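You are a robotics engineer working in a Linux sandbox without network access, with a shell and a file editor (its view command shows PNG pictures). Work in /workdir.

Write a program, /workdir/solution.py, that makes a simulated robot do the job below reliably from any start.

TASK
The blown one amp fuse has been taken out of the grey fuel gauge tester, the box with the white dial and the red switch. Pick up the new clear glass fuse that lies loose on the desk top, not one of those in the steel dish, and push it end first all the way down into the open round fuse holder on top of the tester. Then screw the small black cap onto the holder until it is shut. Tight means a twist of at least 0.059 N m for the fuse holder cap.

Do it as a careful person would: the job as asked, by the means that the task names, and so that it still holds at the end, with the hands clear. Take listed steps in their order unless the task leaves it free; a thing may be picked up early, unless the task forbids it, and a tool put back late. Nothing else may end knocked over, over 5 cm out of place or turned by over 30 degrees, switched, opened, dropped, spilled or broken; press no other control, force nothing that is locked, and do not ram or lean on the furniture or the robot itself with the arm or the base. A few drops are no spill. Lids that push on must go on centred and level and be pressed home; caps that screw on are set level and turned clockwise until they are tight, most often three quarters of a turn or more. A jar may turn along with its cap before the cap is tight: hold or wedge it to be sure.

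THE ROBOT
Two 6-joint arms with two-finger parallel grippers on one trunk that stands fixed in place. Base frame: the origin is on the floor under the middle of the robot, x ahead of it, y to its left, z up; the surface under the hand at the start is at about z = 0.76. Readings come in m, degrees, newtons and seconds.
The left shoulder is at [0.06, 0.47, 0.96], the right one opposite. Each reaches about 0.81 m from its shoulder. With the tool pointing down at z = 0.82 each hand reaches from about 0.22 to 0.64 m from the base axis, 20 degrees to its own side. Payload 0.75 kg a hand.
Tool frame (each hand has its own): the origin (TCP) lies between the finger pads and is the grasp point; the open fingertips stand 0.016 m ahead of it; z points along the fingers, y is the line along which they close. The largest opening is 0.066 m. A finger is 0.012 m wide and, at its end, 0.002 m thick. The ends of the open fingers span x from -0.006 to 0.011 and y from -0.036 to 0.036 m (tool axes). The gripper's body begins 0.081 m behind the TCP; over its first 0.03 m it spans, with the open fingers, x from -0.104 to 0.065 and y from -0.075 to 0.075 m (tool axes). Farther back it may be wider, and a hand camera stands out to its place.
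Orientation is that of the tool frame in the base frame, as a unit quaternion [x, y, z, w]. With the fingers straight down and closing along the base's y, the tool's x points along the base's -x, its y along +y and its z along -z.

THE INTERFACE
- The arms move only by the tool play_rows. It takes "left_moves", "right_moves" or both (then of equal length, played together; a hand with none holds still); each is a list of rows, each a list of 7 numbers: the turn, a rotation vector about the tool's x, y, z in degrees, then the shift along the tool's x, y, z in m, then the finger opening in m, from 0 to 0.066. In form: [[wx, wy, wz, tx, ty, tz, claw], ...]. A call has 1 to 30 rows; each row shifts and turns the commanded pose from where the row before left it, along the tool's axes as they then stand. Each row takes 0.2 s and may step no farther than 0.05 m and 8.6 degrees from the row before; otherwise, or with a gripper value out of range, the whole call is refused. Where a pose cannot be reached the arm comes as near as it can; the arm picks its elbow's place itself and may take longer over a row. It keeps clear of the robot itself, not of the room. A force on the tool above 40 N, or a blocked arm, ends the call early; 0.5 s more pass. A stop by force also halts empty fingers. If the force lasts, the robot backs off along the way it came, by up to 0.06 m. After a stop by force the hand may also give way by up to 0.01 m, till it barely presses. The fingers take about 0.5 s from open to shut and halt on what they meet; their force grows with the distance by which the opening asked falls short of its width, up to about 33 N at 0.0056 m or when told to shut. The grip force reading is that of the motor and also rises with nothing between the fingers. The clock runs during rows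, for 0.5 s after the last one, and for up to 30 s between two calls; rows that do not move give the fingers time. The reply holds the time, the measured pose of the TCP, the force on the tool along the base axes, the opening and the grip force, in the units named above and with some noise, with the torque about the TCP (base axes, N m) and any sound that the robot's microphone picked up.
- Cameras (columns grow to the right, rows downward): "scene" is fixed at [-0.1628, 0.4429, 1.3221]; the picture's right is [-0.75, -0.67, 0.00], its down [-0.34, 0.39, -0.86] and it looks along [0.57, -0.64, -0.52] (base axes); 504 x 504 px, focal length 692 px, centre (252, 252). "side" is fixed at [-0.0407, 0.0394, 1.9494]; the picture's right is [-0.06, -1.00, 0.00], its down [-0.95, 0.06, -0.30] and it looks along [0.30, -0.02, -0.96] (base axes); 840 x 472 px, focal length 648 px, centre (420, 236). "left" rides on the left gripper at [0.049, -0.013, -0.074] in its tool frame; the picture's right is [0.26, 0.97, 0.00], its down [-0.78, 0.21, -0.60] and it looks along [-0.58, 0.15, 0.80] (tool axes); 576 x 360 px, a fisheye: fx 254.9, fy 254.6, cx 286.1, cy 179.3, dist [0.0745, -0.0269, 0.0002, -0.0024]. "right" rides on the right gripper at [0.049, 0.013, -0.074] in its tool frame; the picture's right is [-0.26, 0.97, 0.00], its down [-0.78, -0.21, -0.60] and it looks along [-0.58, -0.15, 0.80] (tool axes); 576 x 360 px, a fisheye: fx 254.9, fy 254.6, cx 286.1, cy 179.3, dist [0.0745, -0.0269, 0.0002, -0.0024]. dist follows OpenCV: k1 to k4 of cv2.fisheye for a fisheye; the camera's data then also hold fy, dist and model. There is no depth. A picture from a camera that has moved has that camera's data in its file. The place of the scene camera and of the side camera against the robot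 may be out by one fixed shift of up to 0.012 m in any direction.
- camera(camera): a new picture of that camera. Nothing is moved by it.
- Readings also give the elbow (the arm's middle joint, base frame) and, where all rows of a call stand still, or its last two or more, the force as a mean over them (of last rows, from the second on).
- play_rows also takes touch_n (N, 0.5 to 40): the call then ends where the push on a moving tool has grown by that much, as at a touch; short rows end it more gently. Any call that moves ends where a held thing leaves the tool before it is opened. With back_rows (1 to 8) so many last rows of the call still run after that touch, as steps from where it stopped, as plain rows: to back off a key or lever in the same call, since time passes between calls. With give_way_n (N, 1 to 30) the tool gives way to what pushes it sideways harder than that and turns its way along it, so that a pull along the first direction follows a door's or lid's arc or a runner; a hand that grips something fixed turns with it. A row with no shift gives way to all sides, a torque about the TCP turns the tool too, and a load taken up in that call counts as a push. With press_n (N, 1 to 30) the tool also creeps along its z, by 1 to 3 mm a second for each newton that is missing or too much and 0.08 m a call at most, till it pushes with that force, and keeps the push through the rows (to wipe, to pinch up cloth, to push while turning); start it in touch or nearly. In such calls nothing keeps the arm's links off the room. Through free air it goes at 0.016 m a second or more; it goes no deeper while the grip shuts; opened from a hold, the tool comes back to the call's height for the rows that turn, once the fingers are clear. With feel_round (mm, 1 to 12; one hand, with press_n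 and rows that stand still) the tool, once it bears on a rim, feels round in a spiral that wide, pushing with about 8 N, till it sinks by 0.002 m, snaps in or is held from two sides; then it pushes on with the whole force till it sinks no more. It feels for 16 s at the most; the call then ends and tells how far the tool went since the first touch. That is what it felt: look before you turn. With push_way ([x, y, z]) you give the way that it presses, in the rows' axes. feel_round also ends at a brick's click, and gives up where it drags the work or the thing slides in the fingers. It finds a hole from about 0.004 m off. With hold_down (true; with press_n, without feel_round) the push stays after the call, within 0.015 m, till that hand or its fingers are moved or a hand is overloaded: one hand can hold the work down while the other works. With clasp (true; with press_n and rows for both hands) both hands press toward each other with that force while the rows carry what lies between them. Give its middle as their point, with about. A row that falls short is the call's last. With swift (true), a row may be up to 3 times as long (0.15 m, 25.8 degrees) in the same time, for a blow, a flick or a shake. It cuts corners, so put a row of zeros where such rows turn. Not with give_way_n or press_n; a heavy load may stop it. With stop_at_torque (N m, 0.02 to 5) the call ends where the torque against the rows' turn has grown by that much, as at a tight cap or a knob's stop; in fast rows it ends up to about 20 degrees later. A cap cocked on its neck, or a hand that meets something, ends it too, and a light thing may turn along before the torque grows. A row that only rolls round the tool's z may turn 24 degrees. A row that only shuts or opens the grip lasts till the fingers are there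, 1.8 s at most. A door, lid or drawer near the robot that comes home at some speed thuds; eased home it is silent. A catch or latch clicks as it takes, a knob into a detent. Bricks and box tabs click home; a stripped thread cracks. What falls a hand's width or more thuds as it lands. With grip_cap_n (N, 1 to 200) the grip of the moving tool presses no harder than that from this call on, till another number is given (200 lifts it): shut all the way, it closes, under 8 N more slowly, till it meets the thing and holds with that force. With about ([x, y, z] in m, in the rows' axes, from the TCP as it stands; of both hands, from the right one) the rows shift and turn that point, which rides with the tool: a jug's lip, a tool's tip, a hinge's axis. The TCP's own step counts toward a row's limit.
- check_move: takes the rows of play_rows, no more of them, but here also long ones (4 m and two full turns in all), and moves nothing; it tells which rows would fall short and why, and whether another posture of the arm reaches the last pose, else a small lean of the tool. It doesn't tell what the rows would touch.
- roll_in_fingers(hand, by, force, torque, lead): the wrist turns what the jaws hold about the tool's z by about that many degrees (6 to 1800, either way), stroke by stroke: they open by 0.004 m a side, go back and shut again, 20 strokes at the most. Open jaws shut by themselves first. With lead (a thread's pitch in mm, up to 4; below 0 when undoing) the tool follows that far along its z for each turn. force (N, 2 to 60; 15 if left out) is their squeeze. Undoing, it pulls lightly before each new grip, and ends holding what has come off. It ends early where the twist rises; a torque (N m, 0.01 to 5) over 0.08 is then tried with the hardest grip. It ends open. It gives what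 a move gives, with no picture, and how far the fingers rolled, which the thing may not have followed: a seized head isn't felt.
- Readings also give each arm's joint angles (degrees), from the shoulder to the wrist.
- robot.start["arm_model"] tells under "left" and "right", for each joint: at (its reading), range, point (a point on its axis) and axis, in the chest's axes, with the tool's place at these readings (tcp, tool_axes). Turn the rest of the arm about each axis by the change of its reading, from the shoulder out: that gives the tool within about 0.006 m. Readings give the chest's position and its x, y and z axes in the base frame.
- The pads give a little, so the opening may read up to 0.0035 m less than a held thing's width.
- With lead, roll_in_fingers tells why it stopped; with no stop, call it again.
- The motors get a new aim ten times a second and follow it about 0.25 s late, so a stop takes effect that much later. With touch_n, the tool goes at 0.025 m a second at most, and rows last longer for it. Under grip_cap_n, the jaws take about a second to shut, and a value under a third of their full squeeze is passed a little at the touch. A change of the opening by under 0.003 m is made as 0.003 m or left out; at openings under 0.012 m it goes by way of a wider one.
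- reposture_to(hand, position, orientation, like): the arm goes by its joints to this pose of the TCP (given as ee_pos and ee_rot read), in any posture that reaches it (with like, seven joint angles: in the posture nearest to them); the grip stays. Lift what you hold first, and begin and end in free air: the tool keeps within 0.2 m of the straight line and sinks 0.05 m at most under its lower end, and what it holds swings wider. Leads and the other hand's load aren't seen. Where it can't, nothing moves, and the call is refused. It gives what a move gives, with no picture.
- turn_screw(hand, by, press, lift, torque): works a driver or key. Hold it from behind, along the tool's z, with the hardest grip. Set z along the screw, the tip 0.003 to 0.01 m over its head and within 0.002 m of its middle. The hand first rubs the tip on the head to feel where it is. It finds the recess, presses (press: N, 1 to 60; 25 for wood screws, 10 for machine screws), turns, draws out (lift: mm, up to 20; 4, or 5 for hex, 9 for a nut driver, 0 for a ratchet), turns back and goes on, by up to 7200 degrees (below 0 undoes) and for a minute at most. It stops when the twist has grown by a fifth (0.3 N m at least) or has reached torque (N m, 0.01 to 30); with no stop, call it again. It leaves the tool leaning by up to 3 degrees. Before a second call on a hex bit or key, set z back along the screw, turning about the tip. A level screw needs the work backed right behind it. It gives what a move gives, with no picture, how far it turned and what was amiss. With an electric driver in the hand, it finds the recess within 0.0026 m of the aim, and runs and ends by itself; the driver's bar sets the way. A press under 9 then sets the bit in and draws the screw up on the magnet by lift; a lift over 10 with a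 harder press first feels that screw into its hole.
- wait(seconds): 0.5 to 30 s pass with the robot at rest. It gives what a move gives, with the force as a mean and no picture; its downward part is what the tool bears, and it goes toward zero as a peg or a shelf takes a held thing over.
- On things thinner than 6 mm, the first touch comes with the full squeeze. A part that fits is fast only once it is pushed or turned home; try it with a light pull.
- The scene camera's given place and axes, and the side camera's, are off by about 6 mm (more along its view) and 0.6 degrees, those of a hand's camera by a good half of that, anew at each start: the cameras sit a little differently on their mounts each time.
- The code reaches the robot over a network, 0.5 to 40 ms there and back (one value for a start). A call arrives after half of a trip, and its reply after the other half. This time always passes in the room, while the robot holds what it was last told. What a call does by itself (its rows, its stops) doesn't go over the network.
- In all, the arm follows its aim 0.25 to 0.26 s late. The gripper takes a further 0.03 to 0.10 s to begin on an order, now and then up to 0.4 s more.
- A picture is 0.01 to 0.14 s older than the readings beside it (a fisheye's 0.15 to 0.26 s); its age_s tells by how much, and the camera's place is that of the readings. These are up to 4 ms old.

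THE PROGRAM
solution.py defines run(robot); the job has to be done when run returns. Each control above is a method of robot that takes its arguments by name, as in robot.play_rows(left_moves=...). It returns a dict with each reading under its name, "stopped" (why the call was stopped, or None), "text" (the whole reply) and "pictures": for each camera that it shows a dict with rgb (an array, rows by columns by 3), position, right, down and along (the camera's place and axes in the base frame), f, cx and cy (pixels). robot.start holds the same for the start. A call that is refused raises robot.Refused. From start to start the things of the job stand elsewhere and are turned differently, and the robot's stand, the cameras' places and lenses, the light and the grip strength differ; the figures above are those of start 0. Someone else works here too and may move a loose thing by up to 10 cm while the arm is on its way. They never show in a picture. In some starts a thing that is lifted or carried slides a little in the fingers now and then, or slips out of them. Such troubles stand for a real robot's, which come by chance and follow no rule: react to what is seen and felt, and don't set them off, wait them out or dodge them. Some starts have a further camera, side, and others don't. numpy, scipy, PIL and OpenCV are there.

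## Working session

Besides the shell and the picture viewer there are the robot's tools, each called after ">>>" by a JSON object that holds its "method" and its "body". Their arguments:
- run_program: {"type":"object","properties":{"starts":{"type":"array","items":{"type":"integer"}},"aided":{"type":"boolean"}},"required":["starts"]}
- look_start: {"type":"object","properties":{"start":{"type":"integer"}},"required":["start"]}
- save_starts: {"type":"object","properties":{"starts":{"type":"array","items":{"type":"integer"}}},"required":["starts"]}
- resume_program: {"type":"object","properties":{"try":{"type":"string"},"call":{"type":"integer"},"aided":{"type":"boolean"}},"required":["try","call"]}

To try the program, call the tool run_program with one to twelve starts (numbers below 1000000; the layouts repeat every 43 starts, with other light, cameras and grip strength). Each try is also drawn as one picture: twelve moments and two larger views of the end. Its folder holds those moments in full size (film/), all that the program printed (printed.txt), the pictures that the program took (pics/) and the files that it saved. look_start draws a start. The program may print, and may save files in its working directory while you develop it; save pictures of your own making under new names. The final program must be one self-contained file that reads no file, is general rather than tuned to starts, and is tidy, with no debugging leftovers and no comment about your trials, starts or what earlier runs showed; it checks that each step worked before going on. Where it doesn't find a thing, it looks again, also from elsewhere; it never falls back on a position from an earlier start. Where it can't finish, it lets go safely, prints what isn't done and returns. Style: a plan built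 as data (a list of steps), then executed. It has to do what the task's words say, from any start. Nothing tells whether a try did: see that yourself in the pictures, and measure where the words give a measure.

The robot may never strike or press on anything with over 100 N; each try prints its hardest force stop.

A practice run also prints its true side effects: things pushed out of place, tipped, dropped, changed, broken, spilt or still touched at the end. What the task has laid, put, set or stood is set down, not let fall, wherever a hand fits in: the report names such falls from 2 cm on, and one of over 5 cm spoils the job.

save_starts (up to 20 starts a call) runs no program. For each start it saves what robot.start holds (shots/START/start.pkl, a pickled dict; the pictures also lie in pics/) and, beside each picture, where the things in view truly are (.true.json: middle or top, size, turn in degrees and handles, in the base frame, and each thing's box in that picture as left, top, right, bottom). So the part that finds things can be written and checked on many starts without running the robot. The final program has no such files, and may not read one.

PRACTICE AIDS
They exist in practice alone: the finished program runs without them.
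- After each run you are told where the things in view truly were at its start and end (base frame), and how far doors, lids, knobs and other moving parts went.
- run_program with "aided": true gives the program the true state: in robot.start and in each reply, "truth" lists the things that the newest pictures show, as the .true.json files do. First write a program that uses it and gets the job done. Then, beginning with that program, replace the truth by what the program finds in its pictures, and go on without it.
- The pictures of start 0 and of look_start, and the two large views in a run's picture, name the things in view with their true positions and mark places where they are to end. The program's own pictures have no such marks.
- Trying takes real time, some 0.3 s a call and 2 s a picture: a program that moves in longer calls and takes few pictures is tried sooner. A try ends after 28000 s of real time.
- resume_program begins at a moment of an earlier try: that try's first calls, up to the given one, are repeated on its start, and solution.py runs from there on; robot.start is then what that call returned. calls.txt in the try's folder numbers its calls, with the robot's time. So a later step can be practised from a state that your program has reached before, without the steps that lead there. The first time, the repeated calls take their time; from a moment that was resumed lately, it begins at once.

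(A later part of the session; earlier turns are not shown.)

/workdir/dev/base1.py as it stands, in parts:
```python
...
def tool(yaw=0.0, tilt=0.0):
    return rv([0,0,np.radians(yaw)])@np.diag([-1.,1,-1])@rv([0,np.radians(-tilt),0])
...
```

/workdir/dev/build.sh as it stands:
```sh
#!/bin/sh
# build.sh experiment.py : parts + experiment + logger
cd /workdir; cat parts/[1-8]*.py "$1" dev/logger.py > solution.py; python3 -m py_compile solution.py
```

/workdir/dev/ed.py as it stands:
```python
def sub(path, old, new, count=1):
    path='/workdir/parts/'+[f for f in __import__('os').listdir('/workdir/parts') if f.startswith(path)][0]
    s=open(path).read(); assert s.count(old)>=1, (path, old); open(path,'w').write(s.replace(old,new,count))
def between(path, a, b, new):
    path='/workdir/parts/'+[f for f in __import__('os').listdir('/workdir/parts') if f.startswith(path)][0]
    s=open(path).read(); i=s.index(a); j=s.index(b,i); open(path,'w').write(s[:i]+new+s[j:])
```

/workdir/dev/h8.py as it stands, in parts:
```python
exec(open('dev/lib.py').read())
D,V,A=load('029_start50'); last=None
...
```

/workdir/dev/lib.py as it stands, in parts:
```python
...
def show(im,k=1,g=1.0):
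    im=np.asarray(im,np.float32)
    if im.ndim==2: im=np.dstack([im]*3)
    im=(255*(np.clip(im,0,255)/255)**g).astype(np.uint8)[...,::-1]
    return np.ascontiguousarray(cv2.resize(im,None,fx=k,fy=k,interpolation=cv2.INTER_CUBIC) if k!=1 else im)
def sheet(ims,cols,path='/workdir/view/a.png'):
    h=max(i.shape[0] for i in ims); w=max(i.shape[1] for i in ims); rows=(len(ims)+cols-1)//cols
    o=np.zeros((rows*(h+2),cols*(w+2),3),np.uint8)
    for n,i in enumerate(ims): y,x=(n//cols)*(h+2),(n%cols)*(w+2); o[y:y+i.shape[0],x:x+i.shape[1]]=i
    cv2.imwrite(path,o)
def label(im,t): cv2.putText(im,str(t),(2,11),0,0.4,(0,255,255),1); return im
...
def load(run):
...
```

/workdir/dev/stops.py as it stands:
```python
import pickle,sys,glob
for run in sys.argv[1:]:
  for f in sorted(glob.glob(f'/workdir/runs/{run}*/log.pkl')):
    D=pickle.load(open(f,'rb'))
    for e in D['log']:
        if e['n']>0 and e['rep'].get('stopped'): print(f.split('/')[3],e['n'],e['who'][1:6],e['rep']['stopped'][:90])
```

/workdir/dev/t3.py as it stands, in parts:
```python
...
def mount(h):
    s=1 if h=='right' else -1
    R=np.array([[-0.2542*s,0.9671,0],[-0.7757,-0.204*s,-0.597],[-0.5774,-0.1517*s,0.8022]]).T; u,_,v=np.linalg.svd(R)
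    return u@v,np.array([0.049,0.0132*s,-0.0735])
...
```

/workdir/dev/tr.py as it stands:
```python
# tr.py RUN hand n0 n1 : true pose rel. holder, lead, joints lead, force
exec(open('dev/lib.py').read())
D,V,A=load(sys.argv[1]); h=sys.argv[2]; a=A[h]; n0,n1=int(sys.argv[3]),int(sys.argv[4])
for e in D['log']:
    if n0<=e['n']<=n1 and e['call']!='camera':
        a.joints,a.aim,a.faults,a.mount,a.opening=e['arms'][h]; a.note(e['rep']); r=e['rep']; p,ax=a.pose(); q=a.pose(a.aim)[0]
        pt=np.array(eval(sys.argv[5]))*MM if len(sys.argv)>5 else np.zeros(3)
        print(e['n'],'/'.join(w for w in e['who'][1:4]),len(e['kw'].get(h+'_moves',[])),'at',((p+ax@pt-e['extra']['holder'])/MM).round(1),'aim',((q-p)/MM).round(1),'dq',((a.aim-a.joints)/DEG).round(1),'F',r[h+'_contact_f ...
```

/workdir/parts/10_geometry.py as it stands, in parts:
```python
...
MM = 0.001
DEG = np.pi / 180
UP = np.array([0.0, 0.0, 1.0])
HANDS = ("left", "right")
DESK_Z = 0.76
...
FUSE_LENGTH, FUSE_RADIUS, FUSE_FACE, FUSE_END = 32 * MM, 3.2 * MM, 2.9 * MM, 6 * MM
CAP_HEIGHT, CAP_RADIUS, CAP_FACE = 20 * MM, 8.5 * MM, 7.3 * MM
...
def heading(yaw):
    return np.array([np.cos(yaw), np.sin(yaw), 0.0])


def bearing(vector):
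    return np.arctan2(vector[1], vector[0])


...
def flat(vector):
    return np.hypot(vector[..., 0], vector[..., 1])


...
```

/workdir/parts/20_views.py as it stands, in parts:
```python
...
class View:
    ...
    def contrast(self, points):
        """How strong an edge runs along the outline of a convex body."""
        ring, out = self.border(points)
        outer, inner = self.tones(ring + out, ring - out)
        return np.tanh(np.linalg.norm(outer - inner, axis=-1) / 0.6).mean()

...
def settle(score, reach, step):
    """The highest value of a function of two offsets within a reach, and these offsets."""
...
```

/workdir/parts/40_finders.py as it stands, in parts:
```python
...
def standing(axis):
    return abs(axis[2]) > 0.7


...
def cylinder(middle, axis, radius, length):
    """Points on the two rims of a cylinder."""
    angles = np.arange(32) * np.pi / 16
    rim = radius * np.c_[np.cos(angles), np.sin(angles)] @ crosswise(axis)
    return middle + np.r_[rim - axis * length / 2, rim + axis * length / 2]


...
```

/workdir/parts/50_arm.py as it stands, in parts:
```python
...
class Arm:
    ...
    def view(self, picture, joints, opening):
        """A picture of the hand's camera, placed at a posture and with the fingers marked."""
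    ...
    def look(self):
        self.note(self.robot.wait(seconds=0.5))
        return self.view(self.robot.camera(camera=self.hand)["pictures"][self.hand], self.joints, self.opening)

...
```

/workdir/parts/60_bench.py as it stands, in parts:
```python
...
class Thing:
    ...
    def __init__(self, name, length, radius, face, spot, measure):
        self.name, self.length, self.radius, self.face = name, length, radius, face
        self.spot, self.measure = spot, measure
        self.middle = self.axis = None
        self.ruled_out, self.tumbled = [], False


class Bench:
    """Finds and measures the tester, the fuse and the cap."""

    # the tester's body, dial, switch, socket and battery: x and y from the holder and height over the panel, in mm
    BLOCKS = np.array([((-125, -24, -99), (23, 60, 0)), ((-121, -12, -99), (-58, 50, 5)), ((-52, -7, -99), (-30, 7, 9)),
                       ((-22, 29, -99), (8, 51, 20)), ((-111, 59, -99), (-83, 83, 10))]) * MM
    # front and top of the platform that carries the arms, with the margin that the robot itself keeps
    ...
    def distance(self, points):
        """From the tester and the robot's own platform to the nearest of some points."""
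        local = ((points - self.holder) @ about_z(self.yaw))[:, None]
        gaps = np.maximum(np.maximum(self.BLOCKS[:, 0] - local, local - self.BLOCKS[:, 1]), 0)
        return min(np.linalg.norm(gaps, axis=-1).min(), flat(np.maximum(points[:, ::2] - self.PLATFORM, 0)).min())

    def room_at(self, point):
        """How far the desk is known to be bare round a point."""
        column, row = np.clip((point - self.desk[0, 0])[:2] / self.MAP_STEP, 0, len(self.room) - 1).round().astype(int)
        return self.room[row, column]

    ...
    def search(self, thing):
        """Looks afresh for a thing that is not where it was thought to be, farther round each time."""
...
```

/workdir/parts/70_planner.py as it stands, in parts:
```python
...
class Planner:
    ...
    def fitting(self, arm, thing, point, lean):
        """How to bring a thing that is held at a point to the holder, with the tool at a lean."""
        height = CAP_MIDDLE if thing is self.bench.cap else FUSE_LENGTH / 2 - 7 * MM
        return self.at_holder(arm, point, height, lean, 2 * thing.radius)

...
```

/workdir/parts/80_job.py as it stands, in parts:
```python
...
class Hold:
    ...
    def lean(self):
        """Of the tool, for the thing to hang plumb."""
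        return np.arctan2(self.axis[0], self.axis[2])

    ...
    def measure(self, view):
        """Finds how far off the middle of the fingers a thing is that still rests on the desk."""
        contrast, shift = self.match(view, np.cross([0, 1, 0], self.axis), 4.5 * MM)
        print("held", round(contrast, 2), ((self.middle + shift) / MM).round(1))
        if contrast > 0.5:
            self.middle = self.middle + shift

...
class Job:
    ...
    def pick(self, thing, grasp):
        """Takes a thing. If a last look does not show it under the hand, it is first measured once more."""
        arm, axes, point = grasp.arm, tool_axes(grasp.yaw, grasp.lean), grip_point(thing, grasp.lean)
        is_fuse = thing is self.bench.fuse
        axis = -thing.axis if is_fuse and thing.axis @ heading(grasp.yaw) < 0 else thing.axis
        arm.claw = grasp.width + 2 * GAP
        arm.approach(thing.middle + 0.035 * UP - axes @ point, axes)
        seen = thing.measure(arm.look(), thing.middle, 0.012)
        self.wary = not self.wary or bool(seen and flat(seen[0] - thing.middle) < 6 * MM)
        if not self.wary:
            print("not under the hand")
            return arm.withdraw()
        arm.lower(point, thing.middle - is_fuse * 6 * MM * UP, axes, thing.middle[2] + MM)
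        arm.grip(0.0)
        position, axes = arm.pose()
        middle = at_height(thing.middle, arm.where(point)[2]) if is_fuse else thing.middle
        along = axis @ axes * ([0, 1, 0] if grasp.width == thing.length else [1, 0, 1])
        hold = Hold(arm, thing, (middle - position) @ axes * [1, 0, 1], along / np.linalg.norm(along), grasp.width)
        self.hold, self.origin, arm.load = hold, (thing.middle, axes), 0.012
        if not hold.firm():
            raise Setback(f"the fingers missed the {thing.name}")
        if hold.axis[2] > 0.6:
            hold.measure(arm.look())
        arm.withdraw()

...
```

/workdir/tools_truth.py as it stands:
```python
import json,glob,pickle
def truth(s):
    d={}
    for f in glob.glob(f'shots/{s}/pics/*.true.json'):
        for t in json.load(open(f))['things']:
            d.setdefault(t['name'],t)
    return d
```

>>> {"method": "run_program", "body": {"starts": [26], "aided": true}}

```text
start 26: the program ran to its end; ended at 52 s after 23 calls; force stops 0; side effects: none; picture: runs/030_start26/film.png
truly, at the start (base frame, m): one amp fuse middle [0.339, 0.255, 0.763], turned -45.0 degrees; tester fuse holder top [0.33, 0.314, 0.794], turned 45.0 degrees; fuel gauge tester middle [0.273, 0.298, 0.795], turned 45.0 degrees; fuel gauge needle middle [0.247, 0.256, 0.812], turned to -0.0 degrees (shut 0.0, open 100.0); tester switch middle [0.301, 0.286, 0.814], turned to -10.0 degrees (shut -10.0, open 10.0); monitor screen middle [0.498, 0.742, 0.981], turned to 0.0 degrees (shut -4.0, open 14.0); fuse holder cap middle [0.403, 0.29, 0.77], turned -45.0 degrees; five amp fuse middle [0.512, 0.422, 0.767], turned -40.0 degrees; fuse dish middle [0.513, 0.421, 0.77], turned -45.0 degrees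; red lead plug middle [0.289, 0.671, 0.797], turned -25.0 degrees; tester battery middle [0.211, 0.297, 0.796], turned 45.0 degrees; fifteen amp fuse middle [0.523, 0.416, 0.767], turned -50.0 degrees; smoked one amp fuse middle [0.534, 0.435, 0.767], turned 45.0 degrees; smoked five amp fuse middle [0.529, 0.405, 0.767], turned -45.0 degrees; test probe middle [0.238, 0.596, 0.768], turned 149.0 degrees; black lead plug middle [0.253, 0.68, 0.797], turned -25.0 degrees
truly, at the end (base frame, m): one amp fuse middle [0.339, 0.255, 0.763], turned -45.0 degrees; tester fuse holder top [0.33, 0.314, 0.794], turned 45.0 degrees; fuel gauge tester middle [0.273, 0.298, 0.795], turned 45.0 degrees; tester switch middle [0.301, 0.286, 0.814], turned to -10.0 degrees (shut -10.0, open 10.0); fuel gauge needle middle [0.247, 0.256, 0.812], turned to -0.0 degrees (shut 0.0, open 100.0); tester battery middle [0.211, 0.297, 0.796], turned 45.0 degrees; fuse holder cap middle [0.403, 0.29, 0.77], turned -45.0 degrees; test probe middle [0.213, 0.584, 0.768], turned 153.0 degrees; test probe middle [0.238, 0.596, 0.768], turned 149.0 degrees; red lead plug middle [0.289, 0.671, 0.797], turned -25.0 degrees; five amp fuse middle [0.512, 0.422, 0.767], turned -40.0 degrees; fuse dish middle [0.513, 0.421, 0.77], turned -45.0 degrees; black lead plug middle [0.253, 0.68, 0.797], turned -25.0 degrees; fifteen amp fuse middle [0.523, 0.416, 0.767], turned -50.0 degrees; smoked five amp fuse middle [0.529, 0.405, 0.767], turned -45.0 degrees; smoked one amp fuse middle [0.534, 0.435, 0.767], turned 45.0 degrees
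truly, parts that move: fuel gauge needle turns from 0 (shut) to 100 (open) degrees: -0 at the start, -0 to -0 on the way, -0 at the end; tester switch turns from -10 (shut) to 10 (open) degrees: -10 at the start, -10 to -10 on the way, -10 at the end; monitor screen turns from -4 (shut) to 14 (open) degrees: 0 at the start, 0 to 0 on the way, 0 at the end; multimeter dial turns from 0 (shut) to 135 (open) degrees: 0 at the start, 0 to 0 on the way, 0 at the end; monitor power key slides from 0 (shut) to 1 (open) mm: -0 at the start, -0 to -0 on the way, -0 at the end; soldering iron power key slides from 0 (shut) to 1 (open) mm: -0 at the start, -0 to -0 on the way, -0 at the end
park [ 0.1 -0.9  0.  -0.1  0.3  0.2] []
far [-0.4 -0.  -0.8 -0.5  0.3 -0.3] []
park [ 0.7 -0.6  0.2 -0.4  0.5  0.5] []
Short('the left arm fell short')
folded [ 0.  -0.  -0.   0.1  0.1 -0.1] []
far [ 0.2 -0.6 -0.9  0.1  0.2 -0.1] []
park [-0.7 -1.2  0.4  0.1 -0.1 -0.8] []
Short('the left arm fell short')
folded [ 0.  -0.  -0.1  0.  -0.   0. ] []
far [-0.1 -0.3 -1.1 -0.   0.2 -0.3] []
park [ 0.6 -0.5 -0.2 -0.1 -0.2  0.7] []
```

```bash
cd /workdir && python3 - <<'EOF'
exec(open('dev/lib.py').read())
mx=[]
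for s in range(30):
    T={}
    for f in glob.glob(f'shots/{s}/**/*.true.json',recursive=True):
        j=json.load(open(f)); j=j if isinstance(j,list) else j.get('things',j)
        for t in j: T[t['name']]=t
    try:
        h=np.array(T['tester fuse holder'].get('top')); r=[]
        for n in ('one amp fuse','fuse holder cap'):
            c=np.array(T[n]['centre']); r+=[flat(c-h),min(flat(c-np.array([.06,y,0])) for y in (.47,-.47))]
        mx.append(r)
    except Exception as e: print(s,repr(e))
print(np.max(mx,0),np.min(mx,0))
EOF
```

```text
[0.32 0.58 0.33 0.62] [0.06 0.35 0.08 0.39]
```

```bash
cd /workdir && cat > /tmp/e3.py <<'EOF'
exec(open('/workdir/dev/ed.py').read())
between('60','    def guess(self, thing, views):','        if not clues','''    def plausible(self, thing, place):
        """Whether a place lies beside the tester, within reach of an arm, and has not been looked at in vain."""
        return (self.distance(place[None]) > 0 and flat(place - self.holder) < 0.45
                and any(flat(place - arm.model.shoulder) < 0.7 for arm in self.arms)
                and all(flat(place - other) > 0.025 for other in thing.ruled_out))

    def guess(self, thing, views):
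        """Takes the place on which the pictures agree best for that of a thing."""
        clues = [clue for view in views for clue in thing.spot(view, self.middle, 0.38, 1.6 * MM) if self.plausible(thing, clue[1])]
''')
between('60','    def search(self, thing):','        views = [view for place','''    def search(self, thing):
        """Looks afresh for a thing that is not where it was thought to be, from other places each time."""
        thing.ruled_out.append(thing.middle)
        tries = len(thing.ruled_out)
        places = [thing.ruled_out[0] + 0.07 * min(tries, 2) * heading(angle + tries) for angle in np.arange(0, 360, 120) * DEG]
''')
EOF
python3 /tmp/e3.py
cat > dev/flip.py <<'EOF'


# ---- dev only: the cap is first taken for inverted, so that it is laid on its side
_confirm=Bench.confirm; _flipped=[]
def _confirm2(s,arm,thing):
    ok=_confirm(s,arm,thing)
    if ok and thing is s.cap and standing(thing.axis) and not _flipped: thing.axis=UP.copy()
    if ok and thing is s.cap and not standing(thing.axis): _flipped.append(1)
    return ok
Bench.confirm=_confirm2
EOF
dev/build.sh dev/flip.py
```

```text
(no output)
```

>>> {"method": "run_program", "body": {"starts": [45,50,66], "aided": true}}

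```text
start 45: the program ran to its end; ended at 490 s after 440 calls; force stops 0; side effects: none; picture: runs/031_start45/film.png
truly, at the start (base frame, m): one amp fuse middle [0.37, -0.11, 0.763], turned -90.0 degrees; tester fuse holder top [0.321, 0.052, 0.794], turned 180.0 degrees; fuel gauge tester middle [0.373, 0.024, 0.795], turned 180.0 degrees; tester switch middle [0.362, 0.052, 0.814], turned to -10.0 degrees (shut -10.0, open 10.0); fuel gauge needle middle [0.421, 0.034, 0.812], turned to -0.0 degrees (shut 0.0, open 100.0); tester battery middle [0.418, -0.019, 0.796], turned 180.0 degrees; fuse holder cap middle [0.44, -0.13, 0.77], turned -90.0 degrees; test probe middle [0.514, 0.212, 0.768], turned 108.0 degrees; test probe middle [0.539, 0.203, 0.768], turned 104.0 degrees
truly, at the end (base frame, m): one amp fuse middle [0.326, 0.049, 0.81], turned -157.0 degrees; tester fuse holder top [0.326, 0.049, 0.794], turned 177.0 degrees; fuel gauge tester middle [0.376, 0.017, 0.795], turned 177.0 degrees; fuse holder cap middle [0.326, 0.049, 0.821], turned -151.0 degrees; tester switch middle [0.366, 0.047, 0.814], turned to -10.0 degrees (shut -10.0, open 10.0); test probe middle [0.514, 0.212, 0.768], turned 108.0 degrees; test probe middle [0.539, 0.203, 0.768], turned 104.0 degrees
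truly, parts that move: tester switch turns from -10 (shut) to 10 (open) degrees: -10 at the start, -10 to -10 on the way, -10 at the end; fuel gauge needle turns from 0 (shut) to 100 (open) degrees: -0 at the start, -0 to -0 on the way, 0 at the end; multimeter dial turns from 0 (shut) to 135 (open) degrees: 0 at the start, 0 to 0 on the way, 0 at the end; monitor power key slides from 0 (shut) to 1 (open) mm: -0 at the start, -0 to -0 on the way, -0 at the end; soldering iron power key slides from 0 (shut) to 1 (open) mm: -0 at the start, -0 to -0 on the way, -0 at the end
route fuse [ 0.376  -0.114   0.7632] 0.92 right -1 45 None
not under the hand
route fuse [ 0.3764 -0.1139  0.7632] 0.92 right -1 45 None
held 0.74 [-0.1  0.5 20.8]
landed [0. 0. 0.] [ 0.5  0.5 -6.7]
fuse top 0.97 [-0.5  0.8]
press [23.1 14.8] 9 20.2
fuse top 0.99 [ 1.6 -1.6]
route cap [ 0.4466 -0.1347  0.77  ] 0.78 right 150 -30 [ 0.4137 -0.1551  0.7685]
hollow (np.float32(0.5545281), array([0.    , 0.0024]))
route cap [ 0.4153 -0.1518  0.7685] 0.73 right 120 45 None
held 0.59 [ 4.3  0.2 13.6]
not tracked
landed [0. 0. 0.] [-0.1 -0.3 -6.8]
press [9.2 5. ] 15 20.3
trouble, trying to set the cap on the holder: the right arm fell short
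twists 38 0.06 [0.11 0.08 0.09 0.14 0.14 0.21 0.28] [ 4.4 -2.2  9.9]

start 50: the program ran to its end; ended at 491 s after 426 calls; force stops 0; side effects: none; picture: runs/031_start50/film.png
truly, at the start (base frame, m): one amp fuse middle [0.42, -0.11, 0.763], turned -90.0 degrees; tester fuse holder top [0.436, 0.054, 0.794], turned 46.0 degrees; fuel gauge tester middle [0.379, 0.036, 0.795], turned 46.0 degrees; fuel gauge needle middle [0.354, -0.006, 0.812], turned to -0.0 degrees (shut 0.0, open 100.0); fuse holder cap middle [0.49, -0.13, 0.77], turned -90.0 degrees; tester switch middle [0.408, 0.024, 0.814], turned to -10.0 degrees (shut -10.0, open 10.0); tester battery middle [0.318, 0.034, 0.796], turned 46.0 degrees; smoked five amp fuse middle [0.66, -0.138, 0.767], turned -90.0 degrees; five amp fuse middle [0.66, -0.114, 0.767], turned -85.0 degrees; fuse dish middle [0.66, -0.115, 0.77], turned -90.0 degrees; fifteen amp fuse middle [0.664, -0.126, 0.767], turned -95.0 degrees; smoked one amp fuse middle [0.685, -0.12, 0.767], turned 0.0 degrees; test probe middle [0.564, 0.212, 0.768], turned 108.0 degrees; test probe middle [0.589, 0.203, 0.768], turned 104.0 degrees; soldering iron middle [0.771, -0.28, 0.8], turned 0.0 degrees; black lead plug middle [0.66, 0.252, 0.797], turned -70.0 degrees
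truly, at the end (base frame, m): one amp fuse middle [0.437, 0.055, 0.81], turned -154.0 degrees; tester fuse holder top [0.437, 0.055, 0.794], turned 46.0 degrees; fuel gauge tester middle [0.38, 0.037, 0.795], turned 46.0 degrees; tester battery middle [0.318, 0.034, 0.796], turned 46.0 degrees; fuse holder cap middle [0.437, 0.055, 0.821], turned 71.0 degrees; tester switch middle [0.409, 0.025, 0.814], turned to -10.0 degrees (shut -10.0, open 10.0)
truly, parts that move: fuel gauge needle turns from 0 (shut) to 100 (open) degrees: -0 at the start, -0 to -0 on the way, 0 at the end; tester switch turns from -10 (shut) to 10 (open) degrees: -10 at the start, -10 to -10 on the way, -10 at the end; multimeter dial turns from 0 (shut) to 135 (open) degrees: 0 at the start, 0 to 0 on the way, 0 at the end; monitor power key slides from 0 (shut) to 1 (open) mm: -0 at the start, -0 to -0 on the way, -0 at the end; soldering iron power key slides from 0 (shut) to 1 (open) mm: -0 at the start, -0 to -0 on the way, -0 at the end
route fuse [ 0.4182 -0.1132  0.7632] 0.87 right -2 45 None
not under the hand
route fuse [ 0.4181 -0.113   0.7632] 0.87 right 1 45 None
held 0.75 [-0.3  0.  21.2]
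landed [0. 0. 0.] [ 1.   1.4 -6.3]
fuse top 0.99 [0.6 0.1]
press [23.3 16. ] 11 19.0
fuse top 0.99 [ 1.9 -0.6]
route cap [ 0.4887 -0.1332  0.77  ] 0.77 right 270 -30 [ 0.4045 -0.1593  0.7685]
hollow (np.float32(0.07983303), array([ 0.0006, -0.0026]))
route cap [ 0.4049 -0.1579  0.7685] 0.77 right 120 45 None
held 0.65 [ 4.  -0.1 13.2]
landed [0. 0. 0.] [-0.7 -0.9 -6.6]
press [9.4 1.8] 13 11.1
twists 40 0.07 [0.1  0.12 0.12 0.14 0.16 0.18 0.3 ] [ 0.2 -1.  10.1]

start 66: the program ran to its end; ended at 649 s after 600 calls; force stops 1, the hardest at 40 N; side effects: none; picture: runs/031_start66/film.png
truly, at the start (base frame, m): one amp fuse middle [0.42, -0.11, 0.763], turned -90.0 degrees; tester fuse holder top [0.391, 0.162, 0.794], turned 132.0 degrees; fuel gauge tester middle [0.404, 0.104, 0.795], turned 132.0 degrees; tester switch middle [0.418, 0.131, 0.814], turned to -10.0 degrees (shut -10.0, open 10.0); fuel gauge needle middle [0.444, 0.076, 0.812], turned to -0.0 degrees (shut 0.0, open 100.0); tester battery middle [0.402, 0.042, 0.796], turned 132.0 degrees; test probe middle [0.564, 0.212, 0.768], turned 108.0 degrees; test probe middle [0.589, 0.203, 0.768], turned 104.0 degrees; fuse holder cap middle [0.49, -0.13, 0.77], turned -90.0 degrees; black lead plug middle [0.66, 0.252, 0.797], turned -70.0 degrees; red lead plug middle [0.678, 0.22, 0.797], turned -70.0 degrees
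truly, at the end (base frame, m): one amp fuse middle [0.392, 0.16, 0.81], turned -22.0 degrees; tester fuse holder top [0.392, 0.16, 0.794], turned 132.0 degrees; fuel gauge tester middle [0.405, 0.102, 0.795], turned 132.0 degrees; fuse holder cap middle [0.392, 0.16, 0.821], turned -113.0 degrees; tester switch middle [0.419, 0.129, 0.814], turned to -10.0 degrees (shut -10.0, open 10.0); fuel gauge needle middle [0.445, 0.074, 0.812], turned to 0.0 degrees (shut 0.0, open 100.0)
truly, parts that move: tester switch turns from -10 (shut) to 10 (open) degrees: -10 at the start, -10 to -10 on the way, -10 at the end; fuel gauge needle turns from 0 (shut) to 100 (open) degrees: -0 at the start, -0 to -0 on the way, 0 at the end; multimeter dial turns from 0 (shut) to 135 (open) degrees: 0 at the start, 0 to 0 on the way, 0 at the end; monitor power key slides from 0 (shut) to 1 (open) mm: -0 at the start, -0 to -0 on the way, -0 at the end
route fuse [ 0.408  -0.1054  0.7632] 1.05 right 179 0 [ 0.3636 -0.0147  0.7632]
trouble, trying to put the fuse into the holder: the right arm was stopped: stopped in row 1 (right hand): the force on the tool passed its limit at 40 N (the readings are from after the stop); the commanded pose is now the measured one
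route fuse [ 0.4082 -0.1068  0.7632] 1.05 right 179 0 [ 0.3636 -0.0147  0.7632]
route fuse [ 0.3719 -0.0247  0.7632] 0.86 left 343 45 None
held 0.74 [ 0.5  0.5 20.5]
landed [0. 0. 0.] [ 2.2 -1.   0.1]
landed [0. 0. 0.] [ 0.3 -0.2 -7. ]
fuse top 0.86 [-0.6  0.1]
press [24.  15.6] 7 20.1
fuse top 0.99 [ 1.2 -1.6]
route cap [ 0.4783 -0.1238  0.77  ] 0.77 right 270 -30 [ 0.3838 -0.0746  0.7685]
hollow (np.float32(0.09292829), array([-0.0026, -0.0015]))
route cap [ 0.3817 -0.0757  0.7685] 1.05 right 180 0 [ 0.3438 -0.0146  0.7685]
hollow (np.float32(0.025992393), array([0.0027, 0.0008]))
route cap [ 0.351  -0.0241  0.7685] 0.92 left -20 45 None
held 0.52 [ 3.7  0.2 12.4]
landed [0. 0. 0.] [-1.3 -0.1 -7.8]
press [8.2 1.8] 7 11.4
twists 36 0.05 [0.06 0.12 0.1  0.18 0.2  0.18 0.28] [ 0.7  0.3 10.1]
```

```bash
cd /workdir && python3 dev/stops.py 031; n=$(python3 dev/stops.py 031_start66 | awk '{print $2}' | head -1); python3 dev/tr.py 031_start66 right $((n-12)) $((n+3)) "(3.4,0,16)" | cut -c1-150; cat > dev/h9.py <<'EOF'
exec(open('dev/lib.py').read())
ims=[]
for run in ('031_start45','031_start50','029_start46','029_start59'):
    D,V,A=load(run)
    v=[v for v in V if v.who[1]=='pick'][0]; ims.append(label(show(v.rgb*(0.6+0.4*v.clear[...,None]),1,0.8),run))
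sheet(ims,2)
EOF
python3 dev/h9.py
```

```text
031_start66 76 ['grip', 'pick', 'fetch', 'insert_fuse', 'run'] stopped in row 1 (right hand): the force on the tool passed its limit at 40 N (the reading
64 follow/shift/lower 1 at [  31.6 -271.1  -41.1] aim [ 0.5 -1.3 -2.3] dq [-0.1  0.3 -0.1 -0.1  0.1  0.2] F [-7.7, -8.3, 5.0] o 20.2 
65 follow/shift/lower 1 at [  32.8 -270.   -41.2] aim [-0.7 -2.4 -3.6] dq [-0.1  0.4  0.  -0.1  0.3  0.2] F [-0.7, 0.0, 5.3] o 20.2 
66 follow/shift/lower 1 at [  33.2 -269.8  -41.7] aim [-1.  -2.8 -4.5] dq [-0.1  0.5 -0.1 -0.1  0.4  0.2] F [2.6, 3.9, 5.1] o 20.2 
67 follow/shift/lower 1 at [  33.1 -269.7  -42.4] aim [-1.4 -3.5 -5.2] dq [-0.1  0.5  0.1 -0.1  0.3  0.2] F [3.1, 3.2, 5.4] o 20.2 
68 follow/shift/lower 1 at [  32.3 -270.7  -44.7] aim [-1.2 -3.2 -4.3] dq [-0.1  0.5 -0.  -0.1  0.5  0.2] F [3.2, 4.8, 4.4] o 20.2 
69 follow/shift/lower 1 at [  32.2 -270.7  -45.9] aim [-1.6 -3.9 -4.4] dq [-0.1  0.3  0.3 -0.2  0.3  0.2] F [1.9, 2.8, 4.9] o 20.2 
70 follow/shift/lower 1 at [  32.1 -271.2  -47.4] aim [-1.7 -3.8 -4.4] dq [-0.1  0.3  0.4 -0.1  0.1  0.2] F [-0.2, 0.6, 5.7] o 20.2 
71 follow/shift/lower 1 at [  32.3 -271.1  -47.8] aim [-2.1 -4.3 -5.4] dq [-0.1  0.4  0.5 -0.2  0.1  0.3] F [3.7, 3.9, 4.8] o 20.2 
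72 follow/shift/lower 1 at [  32.2 -271.1  -49.7] aim [-2.2 -4.4 -4.9] dq [-0.1  0.3  0.6 -0.2  0.1  0.3] F [1.7, 2.4, 6.9] o 20.2 
73 follow/shift/lower 1 at [  32.3 -271.   -49.7] aim [-2.2 -4.5 -6.3] dq [-0.1  0.4  0.6 -0.1 -0.1  0.2] F [2.4, 3.6, 9.1] o 20.2 
74 follow/shift/lower 1 at [  32.4 -270.9  -49.7] aim [-2.5 -4.8 -7.7] dq [-0.1  0.6  0.7 -0.1 -0.2  0.2] F [2.0, 2.5, 12.6] o 20.5 
75 follow/shift/lower 1 at [  32.4 -270.8  -49.8] aim [-2.4 -4.9 -9. ] dq [-0.2  0.7  0.7 -0.1 -0.4  0.2] F [1.7, 0.4, 13.3] o 20.5 
76 grip/pick/fetch 2 at [  33.2 -271.8  -49.5] aim [ -3.2  -3.9 -10.6] dq [-0.1  0.9  0.6  0.1 -0.5  0.1] F [2.3, 1.9, -0.9] o 13.8 STOP
77 grip/let_go/recover 2 at [  33.5 -271.3  -49.7] aim [-0.3 -0.4  0.1] dq [-0.  -0.  -0.   0.   0.2  0. ] F [7.6, 7.8, 1.4] o 28.8 
78 follow/glide/lift 3 at [  31.1 -273.4  -41.6] aim [ 1.9  1.5 -8. ] dq [-0.   0.9 -0.   0.  -1.5  0.1] F [-1.0, -0.7, -9.6] o 28.8 
79 follow/glide/lift 3 at [  31.7 -272.7  -30.7] aim [4.7 4.4 6. ] dq [-0.  -0.7  0.1 -0.1 -1.4  0.3] F [2.9, 4.0, -7.9] o 28.8 
```

View /workdir/view/a.png

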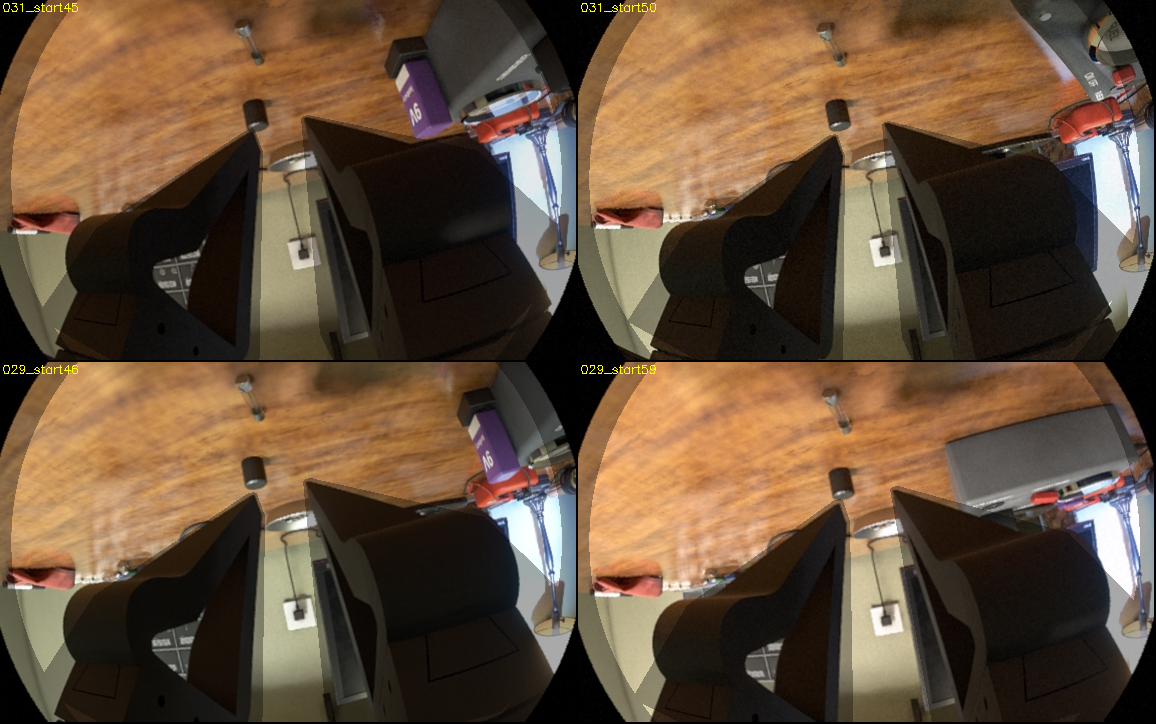

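```bash
cd /workdir && cat > dev/h10.py <<'EOF'
exec(open('dev/lib.py').read())
def shows(view,name,middle,axis):
    if name=='fuse': bodies=[cylinder(middle+s*axis*(FUSE_LENGTH-FUSE_END)/2,axis,FUSE_RADIUS,FUSE_END) for s in (1,-1)]
    else: bodies=[cylinder(middle,axis,CAP_RADIUS,CAP_HEIGHT)]
    return settle(lambda x:np.mean([view.contrast(b+np.r_[x,0]) for b in bodies]),4*MM,MM)
R={'fuse':[], 'cap':[]}; F=[]
for f in sorted(glob.glob('/workdir/runs/0[23][0-9]*/log.pkl')):
    run=f.split('/')[3]
    if run<'026' or run[:3] in('028','030') or run=='029_start50': continue
    D,V,A=load(run); last=None
    for v in V:
        name='fuse' if 'insert_fuse' in v.who else 'cap'
        if v.cam in HANDS and 'confirm' in v.who:
            p,ax=v.tool; ray=ax@(np.array([22,0,16])*MM-A[v.cam].mount[0]); g=v.position+ray*(DESK_Z-v.position[2])/ray[2]
            last=(measure_fuse if name=='fuse' else measure_cap)(v,g,0.045) or last
        if v.cam in HANDS and v.who[1]=='pick' and v.opening>(0.018 if name=='fuse' else 0.025) and last:
            s,x=shows(v,name,*last); side=np.cross(UP,heading(bearing(v.tool[1][:,1])+np.pi/2))
            o=[shows(v,name,last[0]+k*0.025*side,last[1])[0] for k in (1,-1)]
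            R[name].append((round(float(s),2),round(float(max(o)),2),round(float(flat(x))/MM,1),run[2:],v.n))
    L=D['log']
    for i,e in enumerate(L):
        if e['n']>0 and [w for w in e['who'] if w not in('_play2','play')][:2]==['grip','pick'] and 'insert_fuse' in e['who']:
            h='left' if 'left_moves' in e['kw'] else 'right'; F.append((round(L[i-1]['rep'][h+'_contact_force'][2]),round(e['rep'][h+'_contact_force'][2])))
for k in R: print(k,len(R[k]),sorted(R[k])[:8],'\n   off',sorted(r[1] for r in R[k])[-10:],'shift',sorted(r[2] for r in R[k])[-8:])
print(F)
EOF
python3 dev/h10.py
```

```text
fuse 41 [(0.0, 0.0, 7.1, '7_start48', 312), (0.0, 0.0, 7.1, '7_start48', 326), (0.0, 0.0, 7.1, '7_start48', 367), (0.14, 0.13, 4.7, '7_start48', 404), (0.44, 0.23, 4.0, '7_start48', 117), (0.47, 0.15, 0.2, '7_start44', 98), (0.48, 0.21, 1.2, '6_start70', 174), (0.49, 0.25, 5.1, '7_start48', 52)] 
   off [0.25, 0.25, 0.25, 0.26, 0.28, 0.34, 0.36, 0.36, 0.41, 0.44] shift [4.0, 4.7, 5.1, 5.1, 5.2, 7.1, 7.1, 7.1]
cap 43 [(0.4, 0.15, 3.6, '6_start64', 298), (0.43, 0.17, 1.8, '6_start64', 283), (0.52, 0.12, 0.8, '6_start70', 296), (0.54, 0.2, 1.0, '7_start46', 392), (0.54, 0.25, 0.7, '7_start46', 338), (0.55, 0.28, 0.6, '7_start46', 377), (0.57, 0.23, 0.2, '7_start46', 323), (0.57, 0.27, 0.4, '7_start46', 445)] 
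   off [0.3, 0.31, 0.31, 0.32, 0.33, 0.33, 0.34, 0.35, 0.36, 0.46] shift [1.1, 1.1, 1.6, 1.7, 1.8, 2.1, 3.6, 4.2]
[(16, 17), (11, 10), (10, 10), (14, 14), (12, 11), (10, 10), (9, 8), (13, 14), (8, 6), (14, 12), (9, 9), (15, 14), (8, 10), (9, 12), (10, 7), (12, 9), (13, 13), (11, 10), (14, 9), (12, 10), (16, 11), (14, 13), (14, 11), (12, 10), (10, 11), (12, 9), (15, 12), (9, 8), (13, -1), (13, 15), (11, 10)]
```

```bash
cd /workdir && cat > /tmp/e4.py <<'EOF'
exec(open('/workdir/dev/ed.py').read())
sub('60','''        self.ruled_out, self.tumbled = [], False
''','''        self.ruled_out, self.tumbled = [], False

    def shows_in(self, view):
        """Whether a picture shows the cap's body, or the fuse's metal ends, where they are thought to be."""
        length = FUSE_END if self.name == "fuse" else self.length
        bodies = [cylinder(self.middle + side * self.axis * (self.length - length) / 2, self.axis, self.radius, length)
                  for side in (1, -1)]
        return settle(lambda x: np.mean([view.contrast(body + np.r_[x, 0]) for body in bodies]), 4 * MM, MM)[0] > 0.38
''')
sub('80','''        seen = thing.measure(arm.look(), thing.middle, 0.012)
        self.wary = not self.wary or bool(seen and flat(seen[0] - thing.middle) < 6 * MM)
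''','''        self.wary = not self.wary or thing.shows_in(arm.look())
''')
EOF
python3 /tmp/e4.py
cat > dev/moved.py <<'EOF'


# ---- dev only: corrupts the beliefs once each, as if the things had been moved
_rng=np.random.default_rng(); _done=set()
def _away(b,p):
    for _ in range(200):
        q=p+_rng.uniform(0.06,0.1)*heading(_rng.uniform(0,7))
        if b.distance(q[None])>0.05 and b.room_at(q)>0.03 and flat(q-b.working.model.shoulder)<0.58: return q
    return p
_confirm=Bench.confirm
def _confirm2(s,arm,thing):
    ok=_confirm(s,arm,thing)
    if ok and thing.name not in _done:
        _done.add(thing.name); q=_away(s,thing.middle); print('MOVE',thing.name,(q-thing.middle).round(3)); thing.middle=q
    return ok
Bench.confirm=_confirm2
_mate=Job.mate
def _mate2(s):
    key='tester'+s.hold.thing.name
    if key not in _done:
        _done.add(key); d=_rng.uniform(0.04,0.1)*heading(_rng.uniform(0,7)); y=_rng.uniform(-25,25)*DEG
        old=s.bench.holder,s.bench.yaw; s.bench.holder=s.bench.holder+d; s.bench.yaw+=y
        if s.planner.fitting(s.hold.arm,s.hold.thing,s.hold.middle,s.hold.lean()).merit<0.1: s.bench.holder,s.bench.yaw=old
        else: print('MOVE tester',d.round(3),round(y/DEG))
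    _mate(s)
Job.mate=_mate2
EOF
dev/build.sh dev/moved.py
```

```text
(no output)
```

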